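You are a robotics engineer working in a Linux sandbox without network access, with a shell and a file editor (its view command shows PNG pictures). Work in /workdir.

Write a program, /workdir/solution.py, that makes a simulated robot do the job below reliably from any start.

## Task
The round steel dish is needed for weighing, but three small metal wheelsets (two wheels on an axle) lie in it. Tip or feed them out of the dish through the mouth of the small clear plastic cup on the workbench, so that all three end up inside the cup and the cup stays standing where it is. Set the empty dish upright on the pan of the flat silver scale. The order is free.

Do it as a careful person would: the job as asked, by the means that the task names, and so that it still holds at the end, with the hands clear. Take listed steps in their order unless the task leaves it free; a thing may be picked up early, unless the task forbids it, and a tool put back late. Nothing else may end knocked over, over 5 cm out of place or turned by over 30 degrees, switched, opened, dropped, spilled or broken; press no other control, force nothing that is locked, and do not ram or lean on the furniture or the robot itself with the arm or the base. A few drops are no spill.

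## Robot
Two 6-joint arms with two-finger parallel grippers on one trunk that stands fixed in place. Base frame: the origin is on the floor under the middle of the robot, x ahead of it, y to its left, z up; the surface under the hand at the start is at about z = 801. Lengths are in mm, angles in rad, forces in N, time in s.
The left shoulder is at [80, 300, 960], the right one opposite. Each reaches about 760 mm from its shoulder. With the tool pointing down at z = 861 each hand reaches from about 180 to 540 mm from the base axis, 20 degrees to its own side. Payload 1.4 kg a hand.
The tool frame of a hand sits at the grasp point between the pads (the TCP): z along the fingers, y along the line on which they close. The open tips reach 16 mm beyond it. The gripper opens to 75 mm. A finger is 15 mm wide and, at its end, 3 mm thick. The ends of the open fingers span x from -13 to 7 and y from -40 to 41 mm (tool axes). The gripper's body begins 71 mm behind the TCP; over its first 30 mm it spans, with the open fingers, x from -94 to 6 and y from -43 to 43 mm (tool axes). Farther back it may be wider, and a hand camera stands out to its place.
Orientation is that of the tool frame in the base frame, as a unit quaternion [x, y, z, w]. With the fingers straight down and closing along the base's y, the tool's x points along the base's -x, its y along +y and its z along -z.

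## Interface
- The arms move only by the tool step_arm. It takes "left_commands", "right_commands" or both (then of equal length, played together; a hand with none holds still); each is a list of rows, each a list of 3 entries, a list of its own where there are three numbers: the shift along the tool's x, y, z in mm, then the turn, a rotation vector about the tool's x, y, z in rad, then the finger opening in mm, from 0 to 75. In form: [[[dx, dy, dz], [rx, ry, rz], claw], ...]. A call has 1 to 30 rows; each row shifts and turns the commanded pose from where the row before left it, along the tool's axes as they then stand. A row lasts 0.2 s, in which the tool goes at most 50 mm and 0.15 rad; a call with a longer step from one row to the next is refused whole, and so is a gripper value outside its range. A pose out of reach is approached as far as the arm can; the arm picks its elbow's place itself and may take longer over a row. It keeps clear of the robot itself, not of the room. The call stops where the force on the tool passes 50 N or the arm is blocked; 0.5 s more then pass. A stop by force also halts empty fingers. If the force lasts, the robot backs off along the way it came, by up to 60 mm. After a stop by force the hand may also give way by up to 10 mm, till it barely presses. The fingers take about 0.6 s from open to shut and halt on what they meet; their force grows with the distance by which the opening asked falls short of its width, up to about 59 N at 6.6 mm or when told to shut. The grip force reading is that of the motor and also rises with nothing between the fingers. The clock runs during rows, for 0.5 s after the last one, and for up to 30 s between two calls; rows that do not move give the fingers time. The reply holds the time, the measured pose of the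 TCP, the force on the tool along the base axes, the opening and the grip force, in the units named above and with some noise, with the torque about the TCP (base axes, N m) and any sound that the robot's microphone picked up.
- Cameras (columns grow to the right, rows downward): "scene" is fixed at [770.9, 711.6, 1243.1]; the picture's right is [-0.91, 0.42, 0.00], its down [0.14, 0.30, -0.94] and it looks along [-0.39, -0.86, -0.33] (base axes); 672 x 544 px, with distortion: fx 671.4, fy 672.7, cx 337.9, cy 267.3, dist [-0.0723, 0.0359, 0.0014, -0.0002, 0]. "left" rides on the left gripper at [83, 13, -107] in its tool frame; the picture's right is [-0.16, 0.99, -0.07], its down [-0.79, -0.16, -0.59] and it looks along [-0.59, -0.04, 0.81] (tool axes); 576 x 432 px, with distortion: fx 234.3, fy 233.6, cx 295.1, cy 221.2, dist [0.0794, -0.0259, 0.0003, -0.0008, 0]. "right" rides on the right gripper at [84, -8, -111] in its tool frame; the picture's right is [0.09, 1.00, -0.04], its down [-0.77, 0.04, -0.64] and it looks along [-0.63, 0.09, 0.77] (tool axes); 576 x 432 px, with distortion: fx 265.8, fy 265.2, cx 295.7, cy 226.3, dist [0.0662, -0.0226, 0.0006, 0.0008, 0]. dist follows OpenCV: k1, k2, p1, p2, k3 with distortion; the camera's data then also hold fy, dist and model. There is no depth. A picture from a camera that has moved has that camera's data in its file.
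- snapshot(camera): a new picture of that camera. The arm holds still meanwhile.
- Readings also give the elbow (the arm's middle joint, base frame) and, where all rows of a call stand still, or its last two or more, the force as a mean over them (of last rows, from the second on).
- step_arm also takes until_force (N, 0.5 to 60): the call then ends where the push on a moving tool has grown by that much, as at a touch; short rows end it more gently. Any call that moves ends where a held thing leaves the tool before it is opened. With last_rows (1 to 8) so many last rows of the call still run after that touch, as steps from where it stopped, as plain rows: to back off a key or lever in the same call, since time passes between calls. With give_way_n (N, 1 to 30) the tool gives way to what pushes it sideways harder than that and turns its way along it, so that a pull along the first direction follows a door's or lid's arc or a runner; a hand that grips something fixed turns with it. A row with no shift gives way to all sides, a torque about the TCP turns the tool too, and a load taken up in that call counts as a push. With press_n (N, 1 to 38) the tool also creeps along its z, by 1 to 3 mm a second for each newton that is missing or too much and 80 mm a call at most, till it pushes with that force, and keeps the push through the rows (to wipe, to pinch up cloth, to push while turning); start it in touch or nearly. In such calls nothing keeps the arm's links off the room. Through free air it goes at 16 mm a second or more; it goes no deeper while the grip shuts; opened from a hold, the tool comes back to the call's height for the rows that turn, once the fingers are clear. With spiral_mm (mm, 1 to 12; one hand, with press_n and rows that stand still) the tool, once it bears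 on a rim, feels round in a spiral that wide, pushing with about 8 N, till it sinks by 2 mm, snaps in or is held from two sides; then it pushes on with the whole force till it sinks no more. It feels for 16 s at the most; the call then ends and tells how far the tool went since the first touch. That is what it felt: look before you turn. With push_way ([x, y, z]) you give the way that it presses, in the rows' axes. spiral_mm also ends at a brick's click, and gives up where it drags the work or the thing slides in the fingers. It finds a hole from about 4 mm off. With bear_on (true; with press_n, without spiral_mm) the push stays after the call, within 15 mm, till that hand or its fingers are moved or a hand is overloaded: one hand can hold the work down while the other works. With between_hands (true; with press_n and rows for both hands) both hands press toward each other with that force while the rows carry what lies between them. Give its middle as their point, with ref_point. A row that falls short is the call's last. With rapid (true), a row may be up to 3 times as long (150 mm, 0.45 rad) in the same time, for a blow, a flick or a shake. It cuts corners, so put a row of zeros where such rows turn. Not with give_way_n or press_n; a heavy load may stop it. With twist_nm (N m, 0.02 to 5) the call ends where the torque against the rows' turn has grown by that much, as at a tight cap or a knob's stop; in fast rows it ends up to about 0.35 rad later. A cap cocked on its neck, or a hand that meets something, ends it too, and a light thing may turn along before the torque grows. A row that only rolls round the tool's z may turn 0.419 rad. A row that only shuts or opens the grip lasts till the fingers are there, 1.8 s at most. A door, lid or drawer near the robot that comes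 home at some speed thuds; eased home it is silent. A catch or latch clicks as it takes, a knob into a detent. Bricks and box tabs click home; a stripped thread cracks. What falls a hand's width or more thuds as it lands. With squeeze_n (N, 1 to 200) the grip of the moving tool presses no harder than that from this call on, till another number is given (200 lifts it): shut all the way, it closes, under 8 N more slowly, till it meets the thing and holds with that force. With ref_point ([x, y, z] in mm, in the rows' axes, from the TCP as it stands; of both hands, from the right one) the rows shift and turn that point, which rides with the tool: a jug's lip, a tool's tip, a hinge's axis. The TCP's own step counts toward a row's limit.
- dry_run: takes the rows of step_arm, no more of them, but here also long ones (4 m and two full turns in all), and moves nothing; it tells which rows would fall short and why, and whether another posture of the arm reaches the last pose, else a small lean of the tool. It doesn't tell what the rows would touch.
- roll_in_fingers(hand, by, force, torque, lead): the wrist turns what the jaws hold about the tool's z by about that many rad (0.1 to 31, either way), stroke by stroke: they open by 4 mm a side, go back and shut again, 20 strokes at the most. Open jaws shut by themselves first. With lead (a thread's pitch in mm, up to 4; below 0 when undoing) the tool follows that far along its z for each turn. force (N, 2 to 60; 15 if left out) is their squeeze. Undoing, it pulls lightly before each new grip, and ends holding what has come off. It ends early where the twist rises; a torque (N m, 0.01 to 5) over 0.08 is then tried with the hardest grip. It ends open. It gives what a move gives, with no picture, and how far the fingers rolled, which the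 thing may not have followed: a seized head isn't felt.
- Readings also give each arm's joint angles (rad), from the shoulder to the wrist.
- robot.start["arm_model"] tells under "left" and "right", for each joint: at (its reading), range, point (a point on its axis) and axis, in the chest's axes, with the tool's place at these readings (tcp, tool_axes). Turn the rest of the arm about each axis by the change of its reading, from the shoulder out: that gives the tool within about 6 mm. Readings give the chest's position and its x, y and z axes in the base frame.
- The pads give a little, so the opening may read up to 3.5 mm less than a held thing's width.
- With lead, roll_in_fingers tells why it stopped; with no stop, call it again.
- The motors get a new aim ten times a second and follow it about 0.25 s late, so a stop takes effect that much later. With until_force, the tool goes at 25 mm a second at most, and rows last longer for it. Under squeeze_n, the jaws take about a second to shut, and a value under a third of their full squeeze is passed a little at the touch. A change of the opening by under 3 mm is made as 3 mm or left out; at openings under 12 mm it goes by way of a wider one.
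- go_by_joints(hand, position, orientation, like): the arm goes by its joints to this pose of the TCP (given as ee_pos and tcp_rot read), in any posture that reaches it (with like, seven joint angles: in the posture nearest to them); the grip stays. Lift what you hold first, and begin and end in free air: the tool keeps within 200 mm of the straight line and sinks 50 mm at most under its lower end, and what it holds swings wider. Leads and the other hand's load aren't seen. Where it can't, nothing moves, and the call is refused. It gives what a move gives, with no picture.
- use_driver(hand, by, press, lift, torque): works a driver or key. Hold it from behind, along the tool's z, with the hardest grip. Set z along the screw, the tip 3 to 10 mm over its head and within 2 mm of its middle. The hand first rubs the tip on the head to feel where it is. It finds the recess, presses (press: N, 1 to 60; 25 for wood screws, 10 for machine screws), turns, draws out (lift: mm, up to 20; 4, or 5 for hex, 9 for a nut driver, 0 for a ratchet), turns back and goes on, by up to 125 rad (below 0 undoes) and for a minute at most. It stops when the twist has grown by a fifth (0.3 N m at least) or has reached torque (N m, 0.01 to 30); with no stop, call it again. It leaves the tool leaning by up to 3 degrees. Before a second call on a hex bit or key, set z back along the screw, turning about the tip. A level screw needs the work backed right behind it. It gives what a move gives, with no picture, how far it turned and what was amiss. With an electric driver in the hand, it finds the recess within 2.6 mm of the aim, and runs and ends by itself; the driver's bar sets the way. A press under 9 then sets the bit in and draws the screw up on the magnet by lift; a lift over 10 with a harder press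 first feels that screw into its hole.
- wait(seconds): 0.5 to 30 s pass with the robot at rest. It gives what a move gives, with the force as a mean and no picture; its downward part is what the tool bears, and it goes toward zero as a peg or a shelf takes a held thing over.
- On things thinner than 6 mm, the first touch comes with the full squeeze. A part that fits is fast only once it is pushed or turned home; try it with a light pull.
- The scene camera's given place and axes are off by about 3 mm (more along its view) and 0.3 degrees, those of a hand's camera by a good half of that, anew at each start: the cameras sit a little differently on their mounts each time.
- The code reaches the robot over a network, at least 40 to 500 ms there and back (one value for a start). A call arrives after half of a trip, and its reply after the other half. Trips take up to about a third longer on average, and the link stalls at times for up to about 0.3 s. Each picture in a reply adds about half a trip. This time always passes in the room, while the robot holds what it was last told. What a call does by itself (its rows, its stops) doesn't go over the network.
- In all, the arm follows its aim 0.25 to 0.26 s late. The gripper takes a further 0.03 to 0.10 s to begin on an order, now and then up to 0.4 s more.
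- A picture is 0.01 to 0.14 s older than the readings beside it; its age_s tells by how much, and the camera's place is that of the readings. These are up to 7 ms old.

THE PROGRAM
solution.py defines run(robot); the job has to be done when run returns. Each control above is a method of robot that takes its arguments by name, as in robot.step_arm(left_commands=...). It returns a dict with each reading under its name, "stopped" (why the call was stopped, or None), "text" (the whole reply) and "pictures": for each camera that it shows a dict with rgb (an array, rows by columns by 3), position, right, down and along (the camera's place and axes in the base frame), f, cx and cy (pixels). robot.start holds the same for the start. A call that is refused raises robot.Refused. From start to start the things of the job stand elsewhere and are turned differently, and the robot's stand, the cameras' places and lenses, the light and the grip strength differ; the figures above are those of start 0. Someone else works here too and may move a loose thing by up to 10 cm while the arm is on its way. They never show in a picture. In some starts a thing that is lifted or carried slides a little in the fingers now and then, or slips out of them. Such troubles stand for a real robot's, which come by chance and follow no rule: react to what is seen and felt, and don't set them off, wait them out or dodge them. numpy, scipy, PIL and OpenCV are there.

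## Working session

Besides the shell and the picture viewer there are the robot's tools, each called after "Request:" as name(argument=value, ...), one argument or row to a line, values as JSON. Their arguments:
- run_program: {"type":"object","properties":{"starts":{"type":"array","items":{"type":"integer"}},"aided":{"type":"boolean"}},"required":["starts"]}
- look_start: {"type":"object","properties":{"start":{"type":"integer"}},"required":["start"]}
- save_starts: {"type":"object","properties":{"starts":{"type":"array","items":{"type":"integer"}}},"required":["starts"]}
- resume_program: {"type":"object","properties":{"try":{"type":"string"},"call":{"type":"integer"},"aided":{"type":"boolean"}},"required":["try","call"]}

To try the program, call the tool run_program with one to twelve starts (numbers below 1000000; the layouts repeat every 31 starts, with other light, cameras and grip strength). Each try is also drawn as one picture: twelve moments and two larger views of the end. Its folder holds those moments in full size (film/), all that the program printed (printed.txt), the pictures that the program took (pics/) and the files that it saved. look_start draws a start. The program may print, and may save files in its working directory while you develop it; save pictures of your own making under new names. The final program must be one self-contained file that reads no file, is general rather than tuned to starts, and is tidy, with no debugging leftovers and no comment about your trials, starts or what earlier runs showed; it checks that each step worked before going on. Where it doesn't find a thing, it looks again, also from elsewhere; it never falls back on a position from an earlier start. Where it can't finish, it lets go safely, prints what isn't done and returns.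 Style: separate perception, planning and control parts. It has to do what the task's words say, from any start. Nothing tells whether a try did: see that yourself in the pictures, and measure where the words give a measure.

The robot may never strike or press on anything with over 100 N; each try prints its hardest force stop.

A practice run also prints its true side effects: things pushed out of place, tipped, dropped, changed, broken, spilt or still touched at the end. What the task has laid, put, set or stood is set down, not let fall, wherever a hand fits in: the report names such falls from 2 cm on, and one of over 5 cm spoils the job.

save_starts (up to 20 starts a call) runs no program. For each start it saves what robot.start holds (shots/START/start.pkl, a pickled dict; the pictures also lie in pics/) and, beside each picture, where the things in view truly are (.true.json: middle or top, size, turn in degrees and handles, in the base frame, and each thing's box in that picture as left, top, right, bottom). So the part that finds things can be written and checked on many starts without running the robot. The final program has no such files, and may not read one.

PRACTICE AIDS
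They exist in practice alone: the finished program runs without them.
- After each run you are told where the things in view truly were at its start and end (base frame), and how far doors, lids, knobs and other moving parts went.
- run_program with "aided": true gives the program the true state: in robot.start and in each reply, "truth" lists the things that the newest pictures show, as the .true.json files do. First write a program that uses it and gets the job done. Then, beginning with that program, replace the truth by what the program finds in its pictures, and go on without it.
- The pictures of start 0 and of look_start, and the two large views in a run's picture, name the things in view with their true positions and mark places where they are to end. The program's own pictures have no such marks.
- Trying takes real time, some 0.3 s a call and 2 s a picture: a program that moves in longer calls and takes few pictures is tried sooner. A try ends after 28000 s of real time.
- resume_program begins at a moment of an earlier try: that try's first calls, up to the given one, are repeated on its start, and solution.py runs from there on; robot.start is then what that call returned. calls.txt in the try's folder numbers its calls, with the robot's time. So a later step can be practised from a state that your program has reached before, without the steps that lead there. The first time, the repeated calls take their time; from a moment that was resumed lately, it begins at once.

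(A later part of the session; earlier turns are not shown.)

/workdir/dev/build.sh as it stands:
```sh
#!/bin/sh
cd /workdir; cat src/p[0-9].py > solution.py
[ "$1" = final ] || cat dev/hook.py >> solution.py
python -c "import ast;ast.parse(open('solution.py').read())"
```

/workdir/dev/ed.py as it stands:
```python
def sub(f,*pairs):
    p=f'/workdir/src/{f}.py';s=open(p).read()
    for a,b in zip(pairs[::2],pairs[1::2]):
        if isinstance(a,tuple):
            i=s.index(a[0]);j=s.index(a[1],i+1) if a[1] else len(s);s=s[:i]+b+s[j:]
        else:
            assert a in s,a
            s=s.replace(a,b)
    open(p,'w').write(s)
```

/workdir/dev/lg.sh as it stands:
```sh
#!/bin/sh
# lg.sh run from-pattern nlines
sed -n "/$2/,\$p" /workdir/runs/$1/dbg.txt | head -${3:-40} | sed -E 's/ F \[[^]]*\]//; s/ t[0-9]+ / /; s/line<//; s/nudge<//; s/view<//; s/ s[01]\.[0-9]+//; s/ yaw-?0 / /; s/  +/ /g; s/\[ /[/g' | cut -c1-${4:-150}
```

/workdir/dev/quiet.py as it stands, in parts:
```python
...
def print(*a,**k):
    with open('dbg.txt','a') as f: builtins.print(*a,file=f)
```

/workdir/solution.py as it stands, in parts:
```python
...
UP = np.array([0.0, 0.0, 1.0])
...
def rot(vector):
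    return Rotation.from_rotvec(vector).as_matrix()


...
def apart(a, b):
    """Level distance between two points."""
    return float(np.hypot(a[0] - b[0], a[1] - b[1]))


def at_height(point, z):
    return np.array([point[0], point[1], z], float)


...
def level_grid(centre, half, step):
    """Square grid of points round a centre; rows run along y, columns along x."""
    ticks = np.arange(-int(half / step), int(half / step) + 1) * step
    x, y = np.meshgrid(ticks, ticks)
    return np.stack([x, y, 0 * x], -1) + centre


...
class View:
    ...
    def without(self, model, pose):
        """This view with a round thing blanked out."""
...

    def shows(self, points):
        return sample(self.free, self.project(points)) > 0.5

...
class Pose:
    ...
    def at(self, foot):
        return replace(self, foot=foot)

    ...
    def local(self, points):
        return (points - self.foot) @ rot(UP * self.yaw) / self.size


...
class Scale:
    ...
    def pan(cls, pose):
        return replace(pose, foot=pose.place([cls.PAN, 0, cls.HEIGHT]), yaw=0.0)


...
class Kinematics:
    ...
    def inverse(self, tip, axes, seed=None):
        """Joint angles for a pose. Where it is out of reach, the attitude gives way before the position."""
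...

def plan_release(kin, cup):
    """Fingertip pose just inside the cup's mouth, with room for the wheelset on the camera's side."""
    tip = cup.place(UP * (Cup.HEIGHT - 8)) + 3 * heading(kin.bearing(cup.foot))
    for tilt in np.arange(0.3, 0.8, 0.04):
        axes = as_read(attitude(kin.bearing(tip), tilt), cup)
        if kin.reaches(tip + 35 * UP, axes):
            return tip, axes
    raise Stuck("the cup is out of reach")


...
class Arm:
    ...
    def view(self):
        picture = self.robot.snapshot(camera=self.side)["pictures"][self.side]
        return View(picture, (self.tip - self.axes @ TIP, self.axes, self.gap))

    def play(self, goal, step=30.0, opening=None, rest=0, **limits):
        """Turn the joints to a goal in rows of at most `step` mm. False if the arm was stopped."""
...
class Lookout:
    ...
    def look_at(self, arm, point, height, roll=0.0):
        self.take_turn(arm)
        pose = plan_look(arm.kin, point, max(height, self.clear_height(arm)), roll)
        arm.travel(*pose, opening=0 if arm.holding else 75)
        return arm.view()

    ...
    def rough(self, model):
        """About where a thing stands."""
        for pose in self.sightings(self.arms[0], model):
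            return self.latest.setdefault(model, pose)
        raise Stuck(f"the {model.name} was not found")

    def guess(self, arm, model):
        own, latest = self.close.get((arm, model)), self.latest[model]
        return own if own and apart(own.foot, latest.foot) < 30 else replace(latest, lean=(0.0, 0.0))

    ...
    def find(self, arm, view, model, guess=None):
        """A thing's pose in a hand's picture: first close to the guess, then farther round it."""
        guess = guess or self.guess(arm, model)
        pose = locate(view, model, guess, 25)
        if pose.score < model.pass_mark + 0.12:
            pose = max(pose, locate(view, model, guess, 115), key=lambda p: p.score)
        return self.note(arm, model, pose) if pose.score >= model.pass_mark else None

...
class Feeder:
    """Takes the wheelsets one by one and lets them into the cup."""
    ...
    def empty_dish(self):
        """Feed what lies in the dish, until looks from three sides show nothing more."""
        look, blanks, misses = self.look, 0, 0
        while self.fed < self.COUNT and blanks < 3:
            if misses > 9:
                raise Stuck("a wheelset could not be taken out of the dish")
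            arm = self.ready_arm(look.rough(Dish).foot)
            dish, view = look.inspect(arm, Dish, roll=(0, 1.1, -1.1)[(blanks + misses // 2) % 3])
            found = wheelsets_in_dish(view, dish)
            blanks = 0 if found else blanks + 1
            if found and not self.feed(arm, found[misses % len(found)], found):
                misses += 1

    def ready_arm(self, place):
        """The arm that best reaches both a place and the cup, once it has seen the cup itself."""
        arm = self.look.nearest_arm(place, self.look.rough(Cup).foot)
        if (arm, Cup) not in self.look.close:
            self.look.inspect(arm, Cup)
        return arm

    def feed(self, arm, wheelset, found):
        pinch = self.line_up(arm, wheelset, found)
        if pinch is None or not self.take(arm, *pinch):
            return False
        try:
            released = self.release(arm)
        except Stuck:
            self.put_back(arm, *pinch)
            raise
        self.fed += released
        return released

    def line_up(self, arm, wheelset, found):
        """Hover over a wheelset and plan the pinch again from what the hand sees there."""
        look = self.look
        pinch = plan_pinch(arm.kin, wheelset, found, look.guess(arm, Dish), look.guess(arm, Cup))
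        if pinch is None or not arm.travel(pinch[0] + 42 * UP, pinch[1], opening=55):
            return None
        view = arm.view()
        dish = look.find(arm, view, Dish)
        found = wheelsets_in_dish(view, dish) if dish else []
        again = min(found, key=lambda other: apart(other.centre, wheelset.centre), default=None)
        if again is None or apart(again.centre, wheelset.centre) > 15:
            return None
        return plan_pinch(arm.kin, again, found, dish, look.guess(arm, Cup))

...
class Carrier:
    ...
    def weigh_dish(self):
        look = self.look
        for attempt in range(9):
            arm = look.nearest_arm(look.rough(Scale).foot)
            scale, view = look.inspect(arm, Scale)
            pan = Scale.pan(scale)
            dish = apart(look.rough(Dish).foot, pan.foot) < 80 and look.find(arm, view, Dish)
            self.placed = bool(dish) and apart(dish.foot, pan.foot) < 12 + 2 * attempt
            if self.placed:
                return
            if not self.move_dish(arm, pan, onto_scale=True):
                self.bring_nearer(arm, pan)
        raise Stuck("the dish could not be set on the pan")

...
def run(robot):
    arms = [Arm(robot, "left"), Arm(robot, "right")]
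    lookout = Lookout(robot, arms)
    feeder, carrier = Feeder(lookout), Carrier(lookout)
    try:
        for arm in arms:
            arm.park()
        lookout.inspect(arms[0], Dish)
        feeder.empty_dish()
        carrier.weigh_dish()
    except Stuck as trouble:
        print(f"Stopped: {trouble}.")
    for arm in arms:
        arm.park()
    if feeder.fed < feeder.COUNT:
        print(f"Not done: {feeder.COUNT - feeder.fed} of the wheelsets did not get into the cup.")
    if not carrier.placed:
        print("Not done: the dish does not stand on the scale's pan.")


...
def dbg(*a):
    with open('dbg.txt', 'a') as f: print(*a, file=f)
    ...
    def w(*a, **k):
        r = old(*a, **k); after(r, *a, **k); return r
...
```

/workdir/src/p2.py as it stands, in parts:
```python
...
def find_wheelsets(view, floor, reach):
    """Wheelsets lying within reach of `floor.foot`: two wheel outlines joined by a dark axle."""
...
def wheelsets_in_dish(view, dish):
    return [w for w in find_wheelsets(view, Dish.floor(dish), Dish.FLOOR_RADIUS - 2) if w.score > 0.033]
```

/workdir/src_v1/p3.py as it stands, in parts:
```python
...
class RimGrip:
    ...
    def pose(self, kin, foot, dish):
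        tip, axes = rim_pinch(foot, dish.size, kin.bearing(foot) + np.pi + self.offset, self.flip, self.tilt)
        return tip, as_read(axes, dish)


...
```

Request:
run_program(
  starts=[1,3,6,28],
  aided=true,
)

```text
start 1: the program ran to its end; ended at 291 s after 177 calls; force stops 0; side effects: none; picture: runs/012_start1/film.png
truly, at the start (base frame, mm): spare wheelset middle [536.0, 286.0, 854.0], turned -106.0 degrees; mixing cup middle [399.0, 118.0, 860.0], turned 141.0 degrees; spare wheelset middle [520.0, 229.0, 854.0], turned -106.0 degrees; spare wheelset middle [487.0, 269.0, 854.0], turned -106.0 degrees; steel parts dish middle [513.0, 262.0, 855.0], turned -106.0 degrees; kitchen scale pan top [507.0, -170.0, 852.0], turned -91.0 degrees; kitchen scale tare button middle [395.0, -225.0, 853.0], slid to -0.0 (shut 0.0, open 2.0); kitchen scale middle [488.0, -169.0, 843.0], turned -91.0 degrees; soldering iron cord middle [731.0, -178.0, 838.0]
truly, at the end (base frame, mm): spare wheelset middle [391.0, 119.0, 843.0], turned -9.0 degrees; mixing cup middle [398.0, 118.0, 860.0], turned 143.0 degrees; spare wheelset middle [405.0, 117.0, 843.0], turned 5.0 degrees; spare wheelset middle [392.0, 119.0, 845.0], turned -107.0 degrees; steel parts dish middle [512.0, -168.0, 875.0], turned -146.0 degrees; kitchen scale pan top [507.0, -170.0, 852.0], turned -91.0 degrees; kitchen scale tare button middle [395.0, -225.0, 853.0], slid to -0.0 (shut 0.0, open 2.0); kitchen scale middle [488.0, -169.0, 843.0], turned -91.0 degrees
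truly, parts that move: kitchen scale tare button slides from 0 (shut) to 2 (open) mm: -0 at the start, -0 to -0 on the way, -0 at the end; rear coupler turns from 0 (shut) to 18 (open) degrees: -0 at the start, -0 to -0 on the way, -0 at the end; rear truck turns from 0 (shut) to 4 (open) degrees: 0 at the start, 0 to 0 on the way, 0 at the end; motor flywheel turns from 0 (shut) to 360 (open) degrees: 0 at the start, 0 to 0 on the way, 0 at the end; top pedestal drawer slides from 0 (shut) to 483 (open) mm: 0 at the start, 0 to 0 on the way, 0 at the end; orange motor lead turns from 0 (shut) to 40 (open) degrees: 0 at the start, 0 to 0 on the way, 0 at the end

start 3: the program ran to its end; ended at 274 s after 192 calls; force stops 0; side effects: none; picture: runs/012_start3/film.png
truly, at the start (base frame, mm): spare wheelset middle [575.0, 231.0, 857.0], turned -109.0 degrees; mixing cup middle [450.0, 66.0, 863.0], turned 167.0 degrees; spare wheelset middle [556.0, 175.0, 857.0], turned -109.0 degrees; spare wheelset middle [525.0, 217.0, 857.0], turned -109.0 degrees; steel parts dish middle [550.0, 208.0, 858.0], turned -109.0 degrees; kitchen scale pan top [531.0, -203.0, 855.0], turned -94.0 degrees; kitchen scale tare button middle [417.0, -254.0, 856.0], slid to -0.0 (shut 0.0, open 2.0); kitchen scale middle [512.0, -202.0, 845.0], turned -94.0 degrees; soldering iron cord middle [766.0, -210.0, 840.0]; steel probe middle [750.0, 433.0, 839.0], turned -100.0 degrees
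truly, at the end (base frame, mm): spare wheelset middle [449.0, 64.0, 846.0], turned 33.0 degrees; mixing cup middle [446.0, 68.0, 863.0], turned 168.0 degrees; spare wheelset middle [453.0, 72.0, 846.0], turned 29.0 degrees; spare wheelset middle [438.0, 68.0, 846.0], turned 180.0 degrees; steel parts dish middle [534.0, -200.0, 877.0], turned -137.0 degrees; kitchen scale pan top [531.0, -203.0, 855.0], turned -94.0 degrees; kitchen scale tare button middle [417.0, -254.0, 856.0], slid to -0.0 (shut 0.0, open 2.0); kitchen scale middle [512.0, -202.0, 845.0], turned -94.0 degrees
truly, parts that move: kitchen scale tare button slides from 0 (shut) to 2 (open) mm: -0 at the start, -0 to -0 on the way, -0 at the end; rear truck turns from 0 (shut) to 4 (open) degrees: 0 at the start, 0 to 0 on the way, 0 at the end; motor flywheel turns from 0 (shut) to 360 (open) degrees: 0 at the start, 0 to 0 on the way, 0 at the end; top pedestal drawer slides from 0 (shut) to 482 (open) mm: 0 at the start, 0 to 0 on the way, 0 at the end; rear coupler turns from 0 (shut) to 18 (open) degrees: -0 at the start, -0 to -0 on the way, -0 at the end; rear truck trailing wheelset turns from 0 (shut) to 360 (open) degrees: 0 at the start, 0 to 0 on the way, 0 at the end; rear truck leading wheelset turns from 0 (shut) to 360 (open) degrees: 0 at the start, 0 to 0 on the way, 0 at the end

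start 6: the program ran to its end; ended at 282 s after 195 calls; force stops 0; side effects: none; picture: runs/012_start6/film.png
truly, at the start (base frame, mm): spare wheelset middle [429.0, 205.0, 826.0], turned -103.0 degrees; mixing cup middle [437.0, 33.0, 832.0], turned -129.0 degrees; spare wheelset middle [416.0, 149.0, 826.0], turned -103.0 degrees; spare wheelset middle [382.0, 187.0, 826.0], turned -103.0 degrees; steel parts dish middle [407.0, 181.0, 827.0], turned -103.0 degrees; kitchen scale pan top [460.0, -231.0, 824.0], turned -84.0 degrees; kitchen scale tare button middle [360.0, -297.0, 825.0], slid to -0.0 (shut 0.0, open 2.0); kitchen scale middle [442.0, -233.0, 815.0], turned -84.0 degrees; steel probe middle [556.0, 435.0, 808.0], turned -81.0 degrees; soldering iron cord middle [691.0, -213.0, 810.0]; orange motor lead middle [648.0, 497.0, 866.0], turned to 0.0 degrees (shut 0.0, open 40.0); sound decoder middle [655.0, 505.0, 867.0], turned -71.0 degrees; motor flywheel middle [654.0, 507.0, 851.0], turned to 0.0 degrees (shut 0.0, open 360.0); locomotive chassis middle [656.0, 502.0, 847.0], turned -71.0 degrees; wire harness middle [642.0, 548.0, 883.0], turned to -0.0 degrees (shut -100.0, open 0.0); front truck trailing wheelset middle [638.0, 552.0, 827.0], turned to -0.0 degrees (shut 0.0, open 360.0)
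truly, at the end (base frame, mm): spare wheelset middle [440.0, 27.0, 817.0], turned 120.0 degrees; mixing cup middle [437.0, 34.0, 832.0], turned -129.0 degrees; spare wheelset middle [434.0, 39.0, 815.0], turned -140.0 degrees; spare wheelset middle [435.0, 27.0, 815.0], turned -126.0 degrees; steel parts dish middle [460.0, -230.0, 846.0], turned -135.0 degrees; kitchen scale pan top [460.0, -231.0, 824.0], turned -84.0 degrees; kitchen scale tare button middle [360.0, -297.0, 825.0], slid to -0.0 (shut 0.0, open 2.0); kitchen scale middle [442.0, -233.0, 815.0], turned -84.0 degrees; steel probe middle [556.0, 435.0, 808.0], turned -81.0 degrees
truly, parts that move: kitchen scale tare button slides from 0 (shut) to 2 (open) mm: -0 at the start, -0 to -0 on the way, -0 at the end; orange motor lead turns from 0 (shut) to 40 (open) degrees: 0 at the start, 0 to 0 on the way, 0 at the end; motor flywheel turns from 0 (shut) to 360 (open) degrees: 0 at the start, 0 to 0 on the way, 0 at the end; wire harness turns from -100 (shut) to 0 (open) degrees: -0 at the start, -0 to -0 on the way, -0 at the end; front truck trailing wheelset turns from 0 (shut) to 360 (open) degrees: -0 at the start, -0 to -0 on the way, -0 at the end; front truck turns from 0 (shut) to 4 (open) degrees: -0 at the start, -0 to -0 on the way, -0 at the end; rear coupler turns from 0 (shut) to 18 (open) degrees: 0 at the start, 0 to 0 on the way, 0 at the end; rear truck turns from 0 (shut) to 4 (open) degrees: 0 at the start, 0 to 0 on the way, 0 at the end

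start 28: the program ran to its end; ended at 211 s after 145 calls; force stops 0; side effects: none; picture: runs/012_start28/film.png
truly, at the start (base frame, mm): spare wheelset middle [417.0, 238.0, 733.0], turned -79.0 degrees; mixing cup middle [360.0, 110.0, 738.0], turned -103.0 degrees; spare wheelset middle [427.0, 187.0, 733.0], turned -79.0 degrees; spare wheelset middle [385.0, 205.0, 733.0], turned -79.0 degrees; steel parts dish middle [408.0, 210.0, 734.0], turned -79.0 degrees; kitchen scale pan top [435.0, -137.0, 732.0], turned -75.0 degrees; kitchen scale middle [419.0, -141.0, 723.0], turned -75.0 degrees; kitchen scale tare button middle [354.0, -211.0, 733.0], slid to -0.0 (shut 0.0, open 2.0)
truly, at the end (base frame, mm): spare wheelset middle [362.0, 118.0, 724.0], turned -121.0 degrees; mixing cup middle [358.0, 111.0, 738.0], turned -105.0 degrees; spare wheelset middle [354.0, 113.0, 724.0], turned -120.0 degrees; spare wheelset middle [357.0, 104.0, 724.0], turned 84.0 degrees; steel parts dish middle [438.0, -140.0, 751.0], turned -103.0 degrees; kitchen scale pan top [435.0, -137.0, 732.0], turned -75.0 degrees; kitchen scale tare button middle [354.0, -211.0, 733.0], slid to -0.0 (shut 0.0, open 2.0); kitchen scale middle [419.0, -141.0, 723.0], turned -75.0 degrees; steel probe middle [599.0, 513.0, 718.0], turned -71.0 degrees
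truly, parts that move: kitchen scale tare button slides from 0 (shut) to 2 (open) mm: -0 at the start, -0 to -0 on the way, -0 at the end; rear truck turns from 0 (shut) to 4 (open) degrees: 0 at the start, 0 to 0 on the way, 0 at the end; motor flywheel turns from 0 (shut) to 360 (open) degrees: 0 at the start, 0 to 0 on the way, 0 at the end; harness socket turns from -25 (shut) to 90 (open) degrees: -25 at the start, -25 to -25 on the way, -25 at the end; wire harness turns from -100 (shut) to 0 (open) degrees: -0 at the start, -0 to -0 on the way, -0 at the end; rear coupler turns from 0 (shut) to 18 (open) degrees: 0 at the start, 0 to 0 on the way, 0 at the end; top pedestal drawer slides from 0 (shut) to 421 (open) mm: 0 at the start, 0 to 0 on the way, 0 at the end; second stand right roller turns from 0 (shut) to 360 (open) degrees: -0.3 at the start, -0.3 to -0.3 on the way, -0.3 at the end
```

```bash
cd /workdir; for s in 1 3 6 28; do echo == $s; cat runs/012_start$s/printed.txt; grep -c . runs/012_start$s/dbg.txt; grep -E 'STOP|SOUND|cpu' runs/012_start$s/dbg.txt | cut -c1-200; grep -c anchor runs/012_start$s/dbg.txt;  grep -c '^pinch' runs/012_start$s/dbg.txt; grep plan_carry runs/012_start$s/dbg.txt; done; dev/lg.sh 012_start6 'plan_carry' 100 220 | sed -E 's/ w\[[^]]*\](\^[0-9]+)?//g; s/<move_dish//; s/scale\[[^]]*\]//'
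```

```text
== 1
264
cpu 56.009800687
2
6
plan_carry None
plan_carry [-70.4   0.   26.2]
plan_carry [-70.4   0.   26.2]
== 3
278
cpu 50.055454878
2
6
plan_carry None
plan_carry [-70.1   0.   26.1]
plan_carry [-70.1   0.   26.1]
== 6
296
cpu 58.722911708999995
2
6
plan_carry [-68.2   0.   25.4]
plan_carry [-68.2   0.   25.4]
plan_carry [-68.2   0.   25.4]
== 28
212
cpu 37.731533082
2
6
plan_carry [-50.9  34.9  23. ]
plan_carry [-68.2 0. 25.4]
 r c93 travel<grasp [366.1 122.1 898.1] err [2.1 -2.2 -6.7] tilt24 gap 23.8 
PIC 22 right c94 grasp cup[437,34,832] dish[407,178,827] 
find dish [403.6 192.1 816.2] lean[2.9 -1. ] sc0.95
 r c95 settle [361.6 122. 873.4] err [2.2 -2.3 -4.9] tilt25 gap 23.8 
PIC 23 right c96 grasp cup[437,34,832] dish[407,178,827] 
find dish [403.2 191.1 815.3] lean[3.5 -1.4] sc0.95
 r c97 settle [362.1 129.6 849.7] err [3. -0.3 6.2] tilt26 gap 23.8 
 r c98 settle [362.9 135.1 839.1] err [-0.6 -3.9 1.5] tilt26 gap 23.8 
 r c99 grasp [361.8 134.7 838. ] err [-1.6 -4.3 0.4] tilt26 gap 4.8 
PIC 24 right c100 carry cup[437,34,832] dish[404,179,829]^3 
held [399.7 194.3 814.8] lean[4.5 -3.2] sc0.95 off [-70.5 -2.5 23.1]
find cup [426.9 48.2 810. ] lean[2. -2.3] sc0.54
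 r c101 carry [361.1 129. 845. ] err [-3.8 -4.6 -5.3] tilt19 gap 4.8 
PIC 25 right c102 carry cup[437,34,832] dish[402,173,831]^5 
held [398.8 188.2 822.2] lean[-1.6 -1.4] sc0.92 off [-70.1 -2.8 22.8]
find cup [427.6 47.3 810. ] lean[2. -2.2] sc0.53
 r c103 carry [359.5 124.9 849.2] err [-10.5 -13.2 -26.7] tilt18 gap 4.8 
PIC 26 right c104 carry cup[437,34,832] dish[401,169,832]^6 
held [397.9 183.9 826. ] lean[-2.7 -1.1] sc0.92 off [-70.3 -2.3 23.2]
find cup [428.1 47.1 810.6] lean[2.2 -2.7] sc0.53
 r c105 carry [364.4 130.8 858.6] err [-12.3 -16.6 -33.6] tilt20 gap 4.8 
PIC 27 right c106 carry cup[437,34,832] dish[405,175,843]^4 
held [403.3 189.9 835.7] lean[-1.2 -2.3] sc0.92 off [-70.7 -2. 22.9]
find cup [428.5 47.4 810.7] lean[2.1 -2.4] sc0.56
 r c107 carry [423.7 110.6 872.8] err [-12.4 -9.7 -16.2] tilt21 gap 4.8 
PIC 28 right c108 carry cup[437,34,832] dish[468,153,859]^4 
held [468.7 164.3 849.5] lean[-1. -2.9] sc0.92 off [-70. -1.7 23.3]
find cup [433.4 45.7 816.7] lean[3.4 -1. ] sc0.80
 r c109 carry [477.2 76.4 868.5] err [-12.2 -9.9 -16. ] tilt21 gap 4.8 
PIC 29 right c110 carry cup[437,34,832] dish[527,115,856]^4 
held [526.8 123.6 844.5] lean[-0.6 -3.6] sc0.92 off [-68.4 -1.7 24. ]
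find cup [434.4 47.1 815.5] lean[2.7 -1.7] sc0.73
 r c111 carry [503.1 24.2 864.8] err [-13.7 -8.6 -26.9] tilt20 gap 4.8 
PIC 30 right c112 carry cup[437,34,832] dish[556,59,851]^4 
held [557.9 67.7 841.5] lean[-1.4 -1.3] sc0.92 off [-69.9 -2.4 23.4]
find cup None
 r c113 carry [490.8 -38.9 868.5] err [-14.8 -7.4 -25.3] tilt21 gap 4.8 
PIC 31 right c114 carry cup[437,34,832] dish[546,-8,856]^3 
held [548.9 -0.4 844.6] lean[-0.8 -2. ] sc0.93 off [-69.7 -2.5 23.9]
find cup None
 r c115 carry [462.3 -98.6 869.5] err [-16.8 -5.6 -22.6] tilt22 gap 4.8 
PIC 32 right c116 carry cup[437,34,832] dish[520,-71,859]^2 
held [523.7 -64.8 846.2] lean[-0.8 -2.6] sc0.92 off [-70. -2.4 23.3]
find cup None
 r c117 carry [436.3 -158.6 869.2] err [-16.7 -4.9 -19.9] tilt22 gap 4.8 
PIC 33 right c118 carry cup[437,34,832] dish[497,-137,860]^2 
held [499.5 -132.9 847.2] lean[-1.6 -3.2] sc0.94 off [-68.2 -1.6 22. ]
find cup None
find scale [441.4 -224.3 810.5] yaw4 lean[-0.1 -2.8] sc0.56
 r c119 carry [408.8 -213.1 877.8] err [-15.7 -4.4 -17.1] tilt23 gap 4.8 
PIC 34 right c120 carry cup[437,34,832] dish[472,-196,870]^1 
held [476. -193. 853.9] lean[0.4 -3. ] sc0.93 off [-70.2 -2.7 23.9]
find cup None
find scale [444.5 -228.4 813. ] yaw4 lean[0. -3.3] sc0.71
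 r c121 carry [392.4 -240.5 880.2] err [-13.8 -0.6 -14.7] tilt23 gap 4.8 
PIC 35 right c122 carry cup[437,34,832] dish[457,-227,873] 
held [459.8 -226.2 855.1] lean[0.7 -3.6] sc0.92 off [-68.9 -1.9 25.1]
find cup None
find scale [445.5 -229. 810. ] yaw4 lean[0.7 -2.7] sc0.66
 r c123 settle [397.1 -243.1 864.4] err [-15.2 -2.2 -10. ] tilt23 gap 4.8 
 r c124 touch_down [396.8 -243.2 861. ] err [-15.6 -2.3 -10.9] tilt23 gap 4.8 
 r c125 touch_down [396.7 -243.2 859.3] err [-15.7 -2.3 -10.1] tilt22 gap 4.8 
 r c126 touch_down [398. -242.4 857.9] err [-14.4 -1.5 -9. ] tilt23 gap 4.8 
 r c127 touch_down [397.8 -242.8 854.7] err [-14.7 -1.9 -9.7] tilt23 gap 4.8 
 r c128 touch_down [398.4 -242.8 853.3] err [-14.1 -1.9 -8.6] tilt23 gap 4.8 
 r c129 touch_down [399.3 -242.5 852.6] err [-13.2 -1.6 -6.7] tilt23 gap 4.8 
 r c130 touch_down [399.4 -242.7 852.3] err [-13.1 -1.8 -4.5] tilt23 gap 4.8 
 r c131 let_go<carry [398.6 -242.4 852.4] err [-0.8 0.3 0. ] tilt23 gap 4.8 
 r c132 let_go<carry [398.6 -242.5 852.4] err [-0.8 0.2 0. ] tilt23 gap 23.8 
 r c133 shift<let_go [388.1 -250.1 885.7] err [-1.8 -0.5 -6.3] tilt22 gap 23.8 
 r c134 shift<rise [389. -250.8 900.3] err [-0.8 -1.2 -5.8] tilt23 gap 23.8 
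 r c135 travel<look_at [433.3 -229.5 970.9] err [0.3 1.8 0.9] tilt3 gap 74.9 
PIC 36 right c136 look_at<inspect cup[437,34,832] dish[464,-230,846] 
find scale [433.8 -230.4 810.2] yaw3 lean[-1. -7.6] sc0.83
find dish [468. -231.2 822.6] lean[-0.2 -2.6] sc0.86
 r c137 travel<look_at [446.3 59.4 909.8] err [-1.9 -0.4 4.3] tilt21 gap 74.9 
PIC 37 right c138 look_at<inspect cup[437,34,832] dish[464,-230,846] 
find cup [438. 45.6 812.6] lean[3. -2.1] sc0.82
 r c139 travel<look_at [491.2 -226.7 910.8] err [1.3 0.8 -6.8] tilt2 gap 74.9 
PIC 38 right c140 look_at<inspect cup[437,34,832] dish[464,-230,846] 
find dish [467.7 -232.5 815.1] lean[1.1 -3.4] sc0.89
plan_carry [-68.2 0. 25.4]
 r c141 travel<grasp [390.2 -252.4 901.6] err [1.1 -2.2 -0.9] tilt25 gap 24.0 
PIC 39 right c142 grasp cup[437,34,832] dish[464,-230,846] 
find dish [469.4 -226.3 823. ] lean[2. -3.7] sc0.85
 r c143 settle [388.3 -246.9 874.5] err [2.2 -2.1 2.7] tilt26 gap 24.0 
PIC 40 right c144 grasp cup[437,34,832] dish[464,-230,846] 
find dish [470.6 -221.4 821.7] lean[2.2 -3.5] sc0.85
 r c145 settle [396.7 -236.7 854.1] err [0.9 -1.4 2.2] tilt26 gap 24.0 
 r c146 settle [402.8 -234. 845.3] err [1. -0.9 2.6] tilt26 gap 24.0 
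 r c147 grasp [401.7 -236.2 844.1] err [-0.2 -3.1 1.4] tilt26 gap 4.8 
PIC 41 right c148 carry cup[437,34,832] dish[464,-223,848]^4 
held [467.9 -219. 827.4] lean[0. -5.9] sc0.91 off [-68.3 -3.9 16.8]
find cup None
find scale [444.3 -226.6 810.3] yaw3 lean[1.5 -2.7] sc0.65
 r c149 carry [393.9 -238.5 848. ] err [-10.4 -2. -8.6] tilt22 gap 4.8 
PIC 42 right c150 carry cup[437,34,832] dish[456,-224,847]^2 
held [460.4 -222.2 831.1] lean[1.3 -0.4] sc0.89 off [-68.5 -3.3 16.9]
find cup None
```

```bash
cd /workdir/dev && cat > /tmp/e.py <<'E'
from ed import sub
sub('p1','''    def shows(self, points):''','''    def relative(self, pose, other):
        """Where one thing's foot lies from another's, though each was fitted with a lean of its own."""
        turn = rot([*other.lean, 0]).T @ rot([*pose.lean, 0])
        return turn @ (pose.foot - self.pivot) + self.pivot - other.foot

    def shows(self, points):''')
open('/workdir/src/p2.py','a').write('''

def wheelsets_on_bench(view, floor, cup, scale):
    found = find_wheelsets(view.without(Cup, cup), floor, 100)
    return [w for w in found if w.score > 0.06 and (abs(scale.local(w.centre)[:2]) > Scale.HALF - 10).any()]
''')
sub('p3','def plan_release(','''def plan_search(centre):
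    """Places on the bench to look at, nearest first."""
    spots = [spot for spot in level_grid(centre, 330, 110).reshape(-1, 3) if 270 < spot[0] < 660 and abs(spot[1]) < 440]
    return sorted(spots, key=lambda spot: apart(spot, centre))


def plan_release(''')
sub('p5','''            self.placed = bool(dish) and apart(dish.foot, pan.foot) < 12 + 2 * attempt
''','''            self.placed = bool(dish) and np.hypot(*view.relative(dish, pan)[:2]) < 12 + 2 * attempt
''',
'''    def ready_arm(''','''    def gather_strays(self, centre):
        """Search the bench for wheelsets that slipped out on the way, and feed them too."""
        look = self.look
        for spot in plan_search(centre):
            for attempt in range(5):
                if self.fed == self.COUNT:
                    return
                arm = self.ready_arm(spot)
                floor = look.guess(arm, Cup)
                floor = floor.at(at_height(spot, floor.foot[2]))
                found = self.on_bench(arm, look.look_at(arm, floor.foot, floor.foot[2] + 100), floor)
                if not found:
                    break
                self.feed(arm, found[attempt % len(found)], found, self.on_bench)

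    def in_dish(self, arm, view, floor):
        dish = self.look.find(arm, view, Dish)
        return wheelsets_in_dish(view, dish) if dish else []

    def on_bench(self, arm, view, floor):
        self.look.find(arm, view, Cup)
        return wheelsets_on_bench(view, floor, self.look.guess(arm, Cup), self.look.guess(arm, Scale))

    def ready_arm(''',
'found[misses % len(found)], found)','found[misses % len(found)], found, self.in_dish)',
'''    def feed(self, arm, wheelset, found):
        pinch = self.line_up(arm, wheelset, found)''','''    def feed(self, arm, wheelset, found, survey):
        pinch = self.line_up(arm, wheelset, found, survey)''',
'def line_up(self, arm, wheelset, found):','def line_up(self, arm, wheelset, found, survey):',
'''        view = arm.view()
        dish = look.find(arm, view, Dish)
        found = wheelsets_in_dish(view, dish) if dish else []
        again''','''        found = survey(arm, arm.view(), wheelset.floor)
        again''',
'''        carrier.weigh_dish()
''','''        midway = (lookout.rough(Dish).foot + lookout.rough(Cup).foot) / 2
        carrier.weigh_dish()
        feeder.gather_strays(midway)
''')
E
PYTHONPATH=. python /tmp/e.py
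cat > drop.py <<'E'
_rel = Feeder.release
SHARES = [0.75, 0.55, 0.2]
def rel(self, arm):
    if SHARES:
        t = SHARES.pop(0)
        tip, axes = plan_release(arm.kin, self.look.guess(arm, Cup))
        goal = arm.kin.inverse(tip + 40 * UP, axes)
        arm.play(arm.aim + t * (goal - arm.aim), step=20)
        arm.play(arm.aim, opening=16, rest=2); arm.play(arm.aim, opening=0, rest=4); dbg('DROPPED', t)
    return _rel(self, arm)
Feeder.release = rel
E
./build.sh; cat drop.py >> ../solution.py
```

```text
(no output)
```

Request:
run_program(
  starts=[11,14,15,16],
  aided=true,
)

```text
start 11: the program crashed; ended at 28 s after 17 calls; force stops 0; side effects: none; picture: runs/013_start11/film.png
truly, at the start (base frame, mm): spare wheelset middle [493.0, 264.0, 835.0], turned -93.0 degrees; mixing cup middle [480.0, 105.0, 841.0], turned 63.0 degrees; spare wheelset middle [490.0, 206.0, 835.0], turned -93.0 degrees; spare wheelset middle [450.0, 237.0, 835.0], turned -93.0 degrees; steel parts dish middle [476.0, 235.0, 836.0], turned -93.0 degrees; kitchen scale pan top [510.0, -171.0, 833.0], turned -89.0 degrees; kitchen scale tare button middle [404.0, -231.0, 834.0], slid to -0.0 (shut 0.0, open 2.0); kitchen scale middle [492.0, -172.0, 824.0], turned -89.0 degrees; steel probe middle [605.0, 524.0, 817.0], turned -105.0 degrees; rear truck middle [746.0, 507.0, 842.0], turned to 0.0 degrees (shut 0.0, open 4.0); soldering iron cord middle [776.0, -140.0, 819.0]; locomotive chassis middle [722.0, 570.0, 856.0], turned -70.0 degrees; roller stand middle [703.0, 620.0, 824.0], turned -70.0 degrees
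truly, at the end (base frame, mm): spare wheelset middle [493.0, 264.0, 835.0], turned -93.0 degrees; mixing cup middle [480.0, 105.0, 841.0], turned 63.0 degrees; spare wheelset middle [490.0, 206.0, 835.0], turned -93.0 degrees; spare wheelset middle [450.0, 237.0, 835.0], turned -93.0 degrees; steel parts dish middle [476.0, 235.0, 836.0], turned -93.0 degrees; kitchen scale pan top [510.0, -171.0, 833.0], turned -89.0 degrees; kitchen scale tare button middle [404.0, -231.0, 834.0], slid to -0.0 (shut 0.0, open 2.0); steel probe middle [605.0, 524.0, 817.0], turned -105.0 degrees; kitchen scale middle [492.0, -172.0, 824.0], turned -89.0 degrees; rear coupler middle [761.0, 466.0, 843.0], turned to 0.0 degrees (shut 0.0, open 18.0); fourth stand right roller middle [752.0, 491.0, 828.0], turned to 0.1 degrees (shut 0.0, open 360.0); rear truck trailing wheelset middle [750.0, 494.0, 836.0], turned to 0.0 degrees (shut 0.0, open 360.0); roller stand middle [750.0, 494.0, 824.0], turned -70.0 degrees; rear truck middle [746.0, 507.0, 842.0], turned to 0.0 degrees (shut 0.0, open 4.0); roller stand middle [739.0, 525.0, 824.0], turned -70.0 degrees; soldering iron middle [812.0, -5.0, 853.0], turned 7.0 degrees
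truly, parts that move: kitchen scale tare button slides from 0 (shut) to 2 (open) mm: -0 at the start, -0 to -0 on the way, -0 at the end; rear truck turns from 0 (shut) to 4 (open) degrees: 0 at the start, 0 to 0 on the way, 0 at the end; rear coupler turns from 0 (shut) to 18 (open) degrees: 0 at the start, 0 to 0 on the way, 0 at the end; motor flywheel turns from 0 (shut) to 360 (open) degrees: 0 at the start, 0 to 0 on the way, 0 at the end; top pedestal drawer slides from 0 (shut) to 473 (open) mm: 0 at the start, 0 to 0 on the way, 0 at the end; fourth stand right roller turns from 0 (shut) to 360 (open) degrees: 0.1 at the start, 0.1 to 0.1 on the way, 0.1 at the end; rear truck trailing wheelset turns from 0 (shut) to 360 (open) degrees: 0 at the start, 0 to 0 on the way, 0 at the end
Traceback (most recent call last):
  File "solution.py", line 1243, in run
    try: _run(Spy(robot))
         ~~~~^^^^^^^^^^^^
  File "solution.py", line 1188, in run
    feeder.empty_dish()
    ~~~~~~~~~~~~~~~~~^^
  File "solution.py", line 990, in empty_dish
    if found and not self.feed(arm, found[misses % len(found)], found, self.in_dish):
                     ~~~~~~~~~^^^^^^^^^^^^^^^^^^^^^^^^^^^^^^^^^^^^^^^^^^^^^^^^^^^^^^
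  File "solution.py", line 1024, in feed
    pinch = self.line_up(arm, wheelset, found, survey)
  File "solution.py", line 1045, in line_up
    return plan_pinch(arm.kin, again, found, dish, look.guess(arm, Cup))
                                             ^^^^
NameError: name 'dish' is not defined. Did you mean: 'Dish'?

start 14: the program crashed; ended at 27 s after 17 calls; force stops 0; side effects: none; picture: runs/013_start14/film.png
truly, at the start (base frame, mm): spare wheelset middle [453.0, 224.0, 828.0], turned -87.0 degrees; mixing cup middle [451.0, 36.0, 834.0], turned -52.0 degrees; spare wheelset middle [455.0, 166.0, 828.0], turned -87.0 degrees; spare wheelset middle [413.0, 193.0, 828.0], turned -87.0 degrees; steel parts dish middle [439.0, 194.0, 830.0], turned -87.0 degrees; kitchen scale pan top [426.0, -177.0, 827.0], turned -92.0 degrees; kitchen scale tare button middle [317.0, -229.0, 828.0], slid to -0.0 (shut 0.0, open 2.0); kitchen scale middle [407.0, -176.0, 817.0], turned -92.0 degrees; steel probe middle [591.0, 481.0, 811.0], turned -110.0 degrees; soldering iron cord middle [697.0, -235.0, 812.0]; rear truck middle [729.0, 421.0, 835.0], turned to 0.0 degrees (shut 0.0, open 4.0); roller stand middle [732.0, 408.0, 818.0], turned -77.0 degrees; orange motor lead middle [706.0, 481.0, 868.0], turned to 0.0 degrees (shut 0.0, open 40.0); sound decoder middle [714.0, 488.0, 869.0], turned -77.0 degrees; motor flywheel middle [713.0, 491.0, 853.0], turned to 0.0 degrees (shut 0.0, open 360.0); locomotive chassis middle [714.0, 486.0, 849.0], turned -77.0 degrees
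truly, at the end (base frame, mm): spare wheelset middle [453.0, 224.0, 828.0], turned -87.0 degrees; mixing cup middle [451.0, 36.0, 834.0], turned -52.0 degrees; spare wheelset middle [455.0, 166.0, 828.0], turned -87.0 degrees; spare wheelset middle [413.0, 193.0, 828.0], turned -87.0 degrees; steel parts dish middle [439.0, 194.0, 830.0], turned -87.0 degrees; kitchen scale pan top [426.0, -177.0, 827.0], turned -92.0 degrees; kitchen scale tare button middle [317.0, -229.0, 828.0], slid to -0.0 (shut 0.0, open 2.0); steel probe middle [591.0, 481.0, 811.0], turned -110.0 degrees; kitchen scale middle [407.0, -176.0, 817.0], turned -92.0 degrees; roller stand middle [732.0, 408.0, 818.0], turned -77.0 degrees; rear truck middle [729.0, 421.0, 835.0], turned to 0.0 degrees (shut 0.0, open 4.0); roller stand middle [724.0, 440.0, 818.0], turned -77.0 degrees; orange motor lead middle [706.0, 481.0, 868.0], turned to 0.0 degrees (shut 0.0, open 40.0); sound decoder middle [714.0, 488.0, 869.0], turned -77.0 degrees; motor flywheel middle [713.0, 491.0, 853.0], turned to 0.0 degrees (shut 0.0, open 360.0); locomotive chassis middle [714.0, 486.0, 849.0], turned -77.0 degrees
truly, parts that move: kitchen scale tare button slides from 0 (shut) to 2 (open) mm: -0 at the start, -0 to -0 on the way, -0 at the end; rear truck turns from 0 (shut) to 4 (open) degrees: 0 at the start, 0 to 0 on the way, 0 at the end; orange motor lead turns from 0 (shut) to 40 (open) degrees: 0 at the start, 0 to 0 on the way, 0 at the end; motor flywheel turns from 0 (shut) to 360 (open) degrees: 0 at the start, 0 to 0 on the way, 0 at the end; rear coupler turns from 0 (shut) to 18 (open) degrees: 0 at the start, 0 to 0 on the way, 0 at the end; rear truck trailing wheelset turns from 0 (shut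) to 360 (open) degrees: 0 at the start, 0 to 0 on the way, 0 at the end; wire harness turns from -100 (shut) to 0 (open) degrees: -0 at the start, -0 to -0 on the way, -0 at the end
Traceback (most recent call last):
  File "solution.py", line 1243, in run
    try: _run(Spy(robot))
         ~~~~^^^^^^^^^^^^
  File "solution.py", line 1188, in run
    feeder.empty_dish()
    ~~~~~~~~~~~~~~~~~^^
  File "solution.py", line 990, in empty_dish
    if found and not self.feed(arm, found[misses % len(found)], found, self.in_dish):
                     ~~~~~~~~~^^^^^^^^^^^^^^^^^^^^^^^^^^^^^^^^^^^^^^^^^^^^^^^^^^^^^^
  File "solution.py", line 1024, in feed
    pinch = self.line_up(arm, wheelset, found, survey)
  File "solution.py", line 1045, in line_up
    return plan_pinch(arm.kin, again, found, dish, look.guess(arm, Cup))
                                             ^^^^
NameError: name 'dish' is not defined. Did you mean: 'Dish'?

start 15: the program crashed; ended at 27 s after 15 calls; force stops 0; side effects: none; picture: runs/013_start15/film.png
truly, at the start (base frame, mm): spare wheelset middle [538.0, 173.0, 777.0], turned -99.0 degrees; mixing cup middle [399.0, 15.0, 782.0], turned 26.0 degrees; spare wheelset middle [529.0, 120.0, 777.0], turned -99.0 degrees; spare wheelset middle [496.0, 152.0, 777.0], turned -99.0 degrees; steel parts dish middle [519.0, 149.0, 778.0], turned -99.0 degrees; kitchen scale pan top [489.0, -231.0, 775.0], turned -96.0 degrees; kitchen scale tare button middle [385.0, -273.0, 776.0], slid to -0.0 (shut 0.0, open 2.0); kitchen scale middle [472.0, -229.0, 767.0], turned -96.0 degrees
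truly, at the end (base frame, mm): spare wheelset middle [538.0, 173.0, 777.0], turned -99.0 degrees; mixing cup middle [399.0, 15.0, 782.0], turned 26.0 degrees; spare wheelset middle [529.0, 120.0, 777.0], turned -99.0 degrees; spare wheelset middle [496.0, 152.0, 777.0], turned -99.0 degrees; steel parts dish middle [519.0, 149.0, 778.0], turned -99.0 degrees; kitchen scale pan top [489.0, -231.0, 775.0], turned -96.0 degrees; steel probe middle [720.0, 338.0, 761.0], turned -51.0 degrees; kitchen scale tare button middle [385.0, -273.0, 776.0], slid to -0.0 (shut 0.0, open 2.0); rear truck middle [815.0, 313.0, 784.0], turned to 0.0 degrees (shut 0.0, open 4.0); roller stand middle [813.0, 331.0, 767.0], turned -82.0 degrees; orange motor lead middle [799.0, 371.0, 815.0], turned to 0.0 degrees (shut 0.0, open 40.0); sound decoder middle [807.0, 377.0, 816.0], turned -82.0 degrees; motor flywheel middle [807.0, 379.0, 801.0], turned to 0.0 degrees (shut 0.0, open 360.0); locomotive chassis middle [807.0, 375.0, 796.0], turned -82.0 degrees; wire harness middle [803.0, 419.0, 831.0], turned to -0.0 degrees (shut -100.0, open 0.0); kitchen scale middle [472.0, -229.0, 767.0], turned -96.0 degrees
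truly, parts that move: kitchen scale tare button slides from 0 (shut) to 2 (open) mm: -0 at the start, -0 to -0 on the way, -0 at the end; motor flywheel turns from 0 (shut) to 360 (open) degrees: 0 at the start, 0 to 0 on the way, 0 at the end; rear truck turns from 0 (shut) to 4 (open) degrees: 0 at the start, 0 to 0 on the way, 0 at the end; harness socket turns from -25 (shut) to 90 (open) degrees: -25 at the start, -25 to -25 on the way, -25 at the end; top pedestal drawer slides from 0 (shut) to 437 (open) mm: 0 at the start, 0 to 0 on the way, 0 at the end; front truck turns from 0 (shut) to 4 (open) degrees: -0 at the start, -0 to -0 on the way, -0 at the end; orange motor lead turns from 0 (shut) to 40 (open) degrees: 0 at the start, 0 to 0 on the way, 0 at the end; wire harness turns from -100 (shut) to 0 (open) degrees: -0 at the start, -0 to -0 on the way, -0 at the end
Traceback (most recent call last):
  File "solution.py", line 1243, in run
    try: _run(Spy(robot))
         ~~~~^^^^^^^^^^^^
  File "solution.py", line 1188, in run
    feeder.empty_dish()
    ~~~~~~~~~~~~~~~~~^^
  File "solution.py", line 990, in empty_dish
    if found and not self.feed(arm, found[misses % len(found)], found, self.in_dish):
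                     ~~~~~~~~~^^^^^^^^^^^^^^^^^^^^^^^^^^^^^^^^^^^^^^^^^^^^^^^^^^^^^^
  File "solution.py", line 1024, in feed
    pinch = self.line_up(arm, wheelset, found, survey)
  File "solution.py", line 1045, in line_up
    return plan_pinch(arm.kin, again, found, dish, look.guess(arm, Cup))
                                             ^^^^
NameError: name 'dish' is not defined. Did you mean: 'Dish'?

start 16: the program crashed; ended at 31 s after 17 calls; force stops 0; side effects: none; picture: runs/013_start16/film.png
truly, at the start (base frame, mm): spare wheelset middle [424.0, 192.0, 844.0], turned -72.0 degrees; mixing cup middle [446.0, -3.0, 850.0], turned 105.0 degrees; spare wheelset middle [443.0, 136.0, 844.0], turned -72.0 degrees; spare wheelset middle [394.0, 151.0, 844.0], turned -72.0 degrees; steel parts dish middle [419.0, 159.0, 845.0], turned -72.0 degrees; kitchen scale pan top [449.0, -251.0, 842.0], turned -91.0 degrees; kitchen scale tare button middle [338.0, -306.0, 843.0], slid to -0.0 (shut 0.0, open 2.0); kitchen scale middle [430.0, -250.0, 833.0], turned -91.0 degrees; steel probe middle [607.0, 459.0, 826.0], turned -82.0 degrees; soldering iron cord middle [691.0, -268.0, 828.0]; sound decoder middle [698.0, 466.0, 886.0], turned -74.0 degrees; motor flywheel middle [697.0, 468.0, 870.0], turned to 0.0 degrees (shut 0.0, open 360.0); locomotive chassis middle [698.0, 463.0, 865.0], turned -74.0 degrees; wire harness middle [687.0, 511.0, 903.0], turned to -0.0 degrees (shut -100.0, open 0.0); harness socket middle [686.0, 517.0, 917.0], turned to -25.0 degrees (shut -25.0, open 90.0); front truck middle [678.0, 533.0, 852.0], turned to -0.0 degrees (shut 0.0, open 4.0)
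truly, at the end (base frame, mm): spare wheelset middle [424.0, 192.0, 844.0], turned -72.0 degrees; mixing cup middle [446.0, -3.0, 850.0], turned 105.0 degrees; spare wheelset middle [443.0, 136.0, 844.0], turned -72.0 degrees; spare wheelset middle [394.0, 151.0, 844.0], turned -72.0 degrees; steel parts dish middle [419.0, 159.0, 845.0], turned -72.0 degrees; kitchen scale pan top [449.0, -251.0, 842.0], turned -91.0 degrees; kitchen scale tare button middle [338.0, -306.0, 843.0], slid to -0.0 (shut 0.0, open 2.0); kitchen scale middle [430.0, -250.0, 833.0], turned -91.0 degrees; steel probe middle [607.0, 459.0, 826.0], turned -82.0 degrees; motor flywheel middle [697.0, 468.0, 870.0], turned to 0.0 degrees (shut 0.0, open 360.0); locomotive chassis middle [698.0, 463.0, 865.0], turned -74.0 degrees; wire harness middle [687.0, 511.0, 903.0], turned to -0.0 degrees (shut -100.0, open 0.0); harness socket middle [686.0, 517.0, 917.0], turned to -25.0 degrees (shut -25.0, open 90.0); front truck middle [678.0, 533.0, 852.0], turned to -0.0 degrees (shut 0.0, open 4.0); soldering iron middle [744.0, -124.0, 863.0], turned 2.0 degrees; top pedestal drawer middle [539.0, -27.0, 532.0], slid to 0.0 (shut 0.0, open 479.0)
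truly, parts that move: kitchen scale tare button slides from 0 (shut) to 2 (open) mm: -0 at the start, -0 to -0 on the way, -0 at the end; motor flywheel turns from 0 (shut) to 360 (open) degrees: 0 at the start, 0 to 0 on the way, 0 at the end; wire harness turns from -100 (shut) to 0 (open) degrees: -0 at the start, -0 to -0 on the way, -0 at the end; harness socket turns from -25 (shut) to 90 (open) degrees: -25 at the start, -25 to -25 on the way, -25 at the end; front truck turns from 0 (shut) to 4 (open) degrees: -0 at the start, -0 to -0 on the way, -0 at the end; rear coupler turns from 0 (shut) to 18 (open) degrees: 0 at the start, 0 to 0 on the way, 0 at the end; rear truck turns from 0 (shut) to 4 (open) degrees: 0 at the start, 0 to 0 on the way, 0 at the end; rear truck trailing wheelset turns from 0 (shut) to 360 (open) degrees: 0 at the start, 0 to 0 on the way, 0 at the end
Traceback (most recent call last):
  File "solution.py", line 1243, in run
    try: _run(Spy(robot))
         ~~~~^^^^^^^^^^^^
  File "solution.py", line 1188, in run
    feeder.empty_dish()
    ~~~~~~~~~~~~~~~~~^^
  File "solution.py", line 990, in empty_dish
    if found and not self.feed(arm, found[misses % len(found)], found, self.in_dish):
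                     ~~~~~~~~~^^^^^^^^^^^^^^^^^^^^^^^^^^^^^^^^^^^^^^^^^^^^^^^^^^^^^^
  File "solution.py", line 1024, in feed
    pinch = self.line_up(arm, wheelset, found, survey)
  File "solution.py", line 1045, in line_up
    return plan_pinch(arm.kin, again, found, dish, look.guess(arm, Cup))
                                             ^^^^
NameError: name 'dish' is not defined. Did you mean: 'Dish'?
```

```bash
cd /workdir/dev && cat > lint.py <<'E'
import dis,builtins,types
src=open('/workdir/solution.py').read();code=compile(src,'solution.py','exec');G={'__name__':'x'}
import sys;sys.modules['x']=types.ModuleType('x')
exec(code,G)
used=set()
def walk(c):
    for i in dis.get_instructions(c):
        if i.opname in('LOAD_GLOBAL','LOAD_NAME','LOAD_ATTR','LOAD_METHOD'):used.add(i.argval)
        if i.opname=='LOAD_GLOBAL' and i.argval not in G and not hasattr(builtins,i.argval):print('UNDEFINED',i.argval,c.co_name)
    for k in c.co_consts:
        if isinstance(k,types.CodeType):walk(k)
walk(code)
names=list(G)+[n for v in G.values() if isinstance(v,type) and v.__module__=='x' for n in vars(v)]
print('unused:',[n for n in names if n not in used and not n.startswith('__')],'long:',[i+1 for i,l in enumerate(src.split('# ---- dev')[0].split('\n')) if len(l)>120])
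E
sed -i 's#^python -c.*#python dev/lint.py#' build.sh
sed -i 's/return plan_pinch(arm.kin, again, found, dish, /return plan_pinch(arm.kin, again, found, look.guess(arm, Dish), /' ../src/p5.py; ./build.sh;  cat drop.py >> ../solution.py
```

```text
unused: ['sys'] long: []
```

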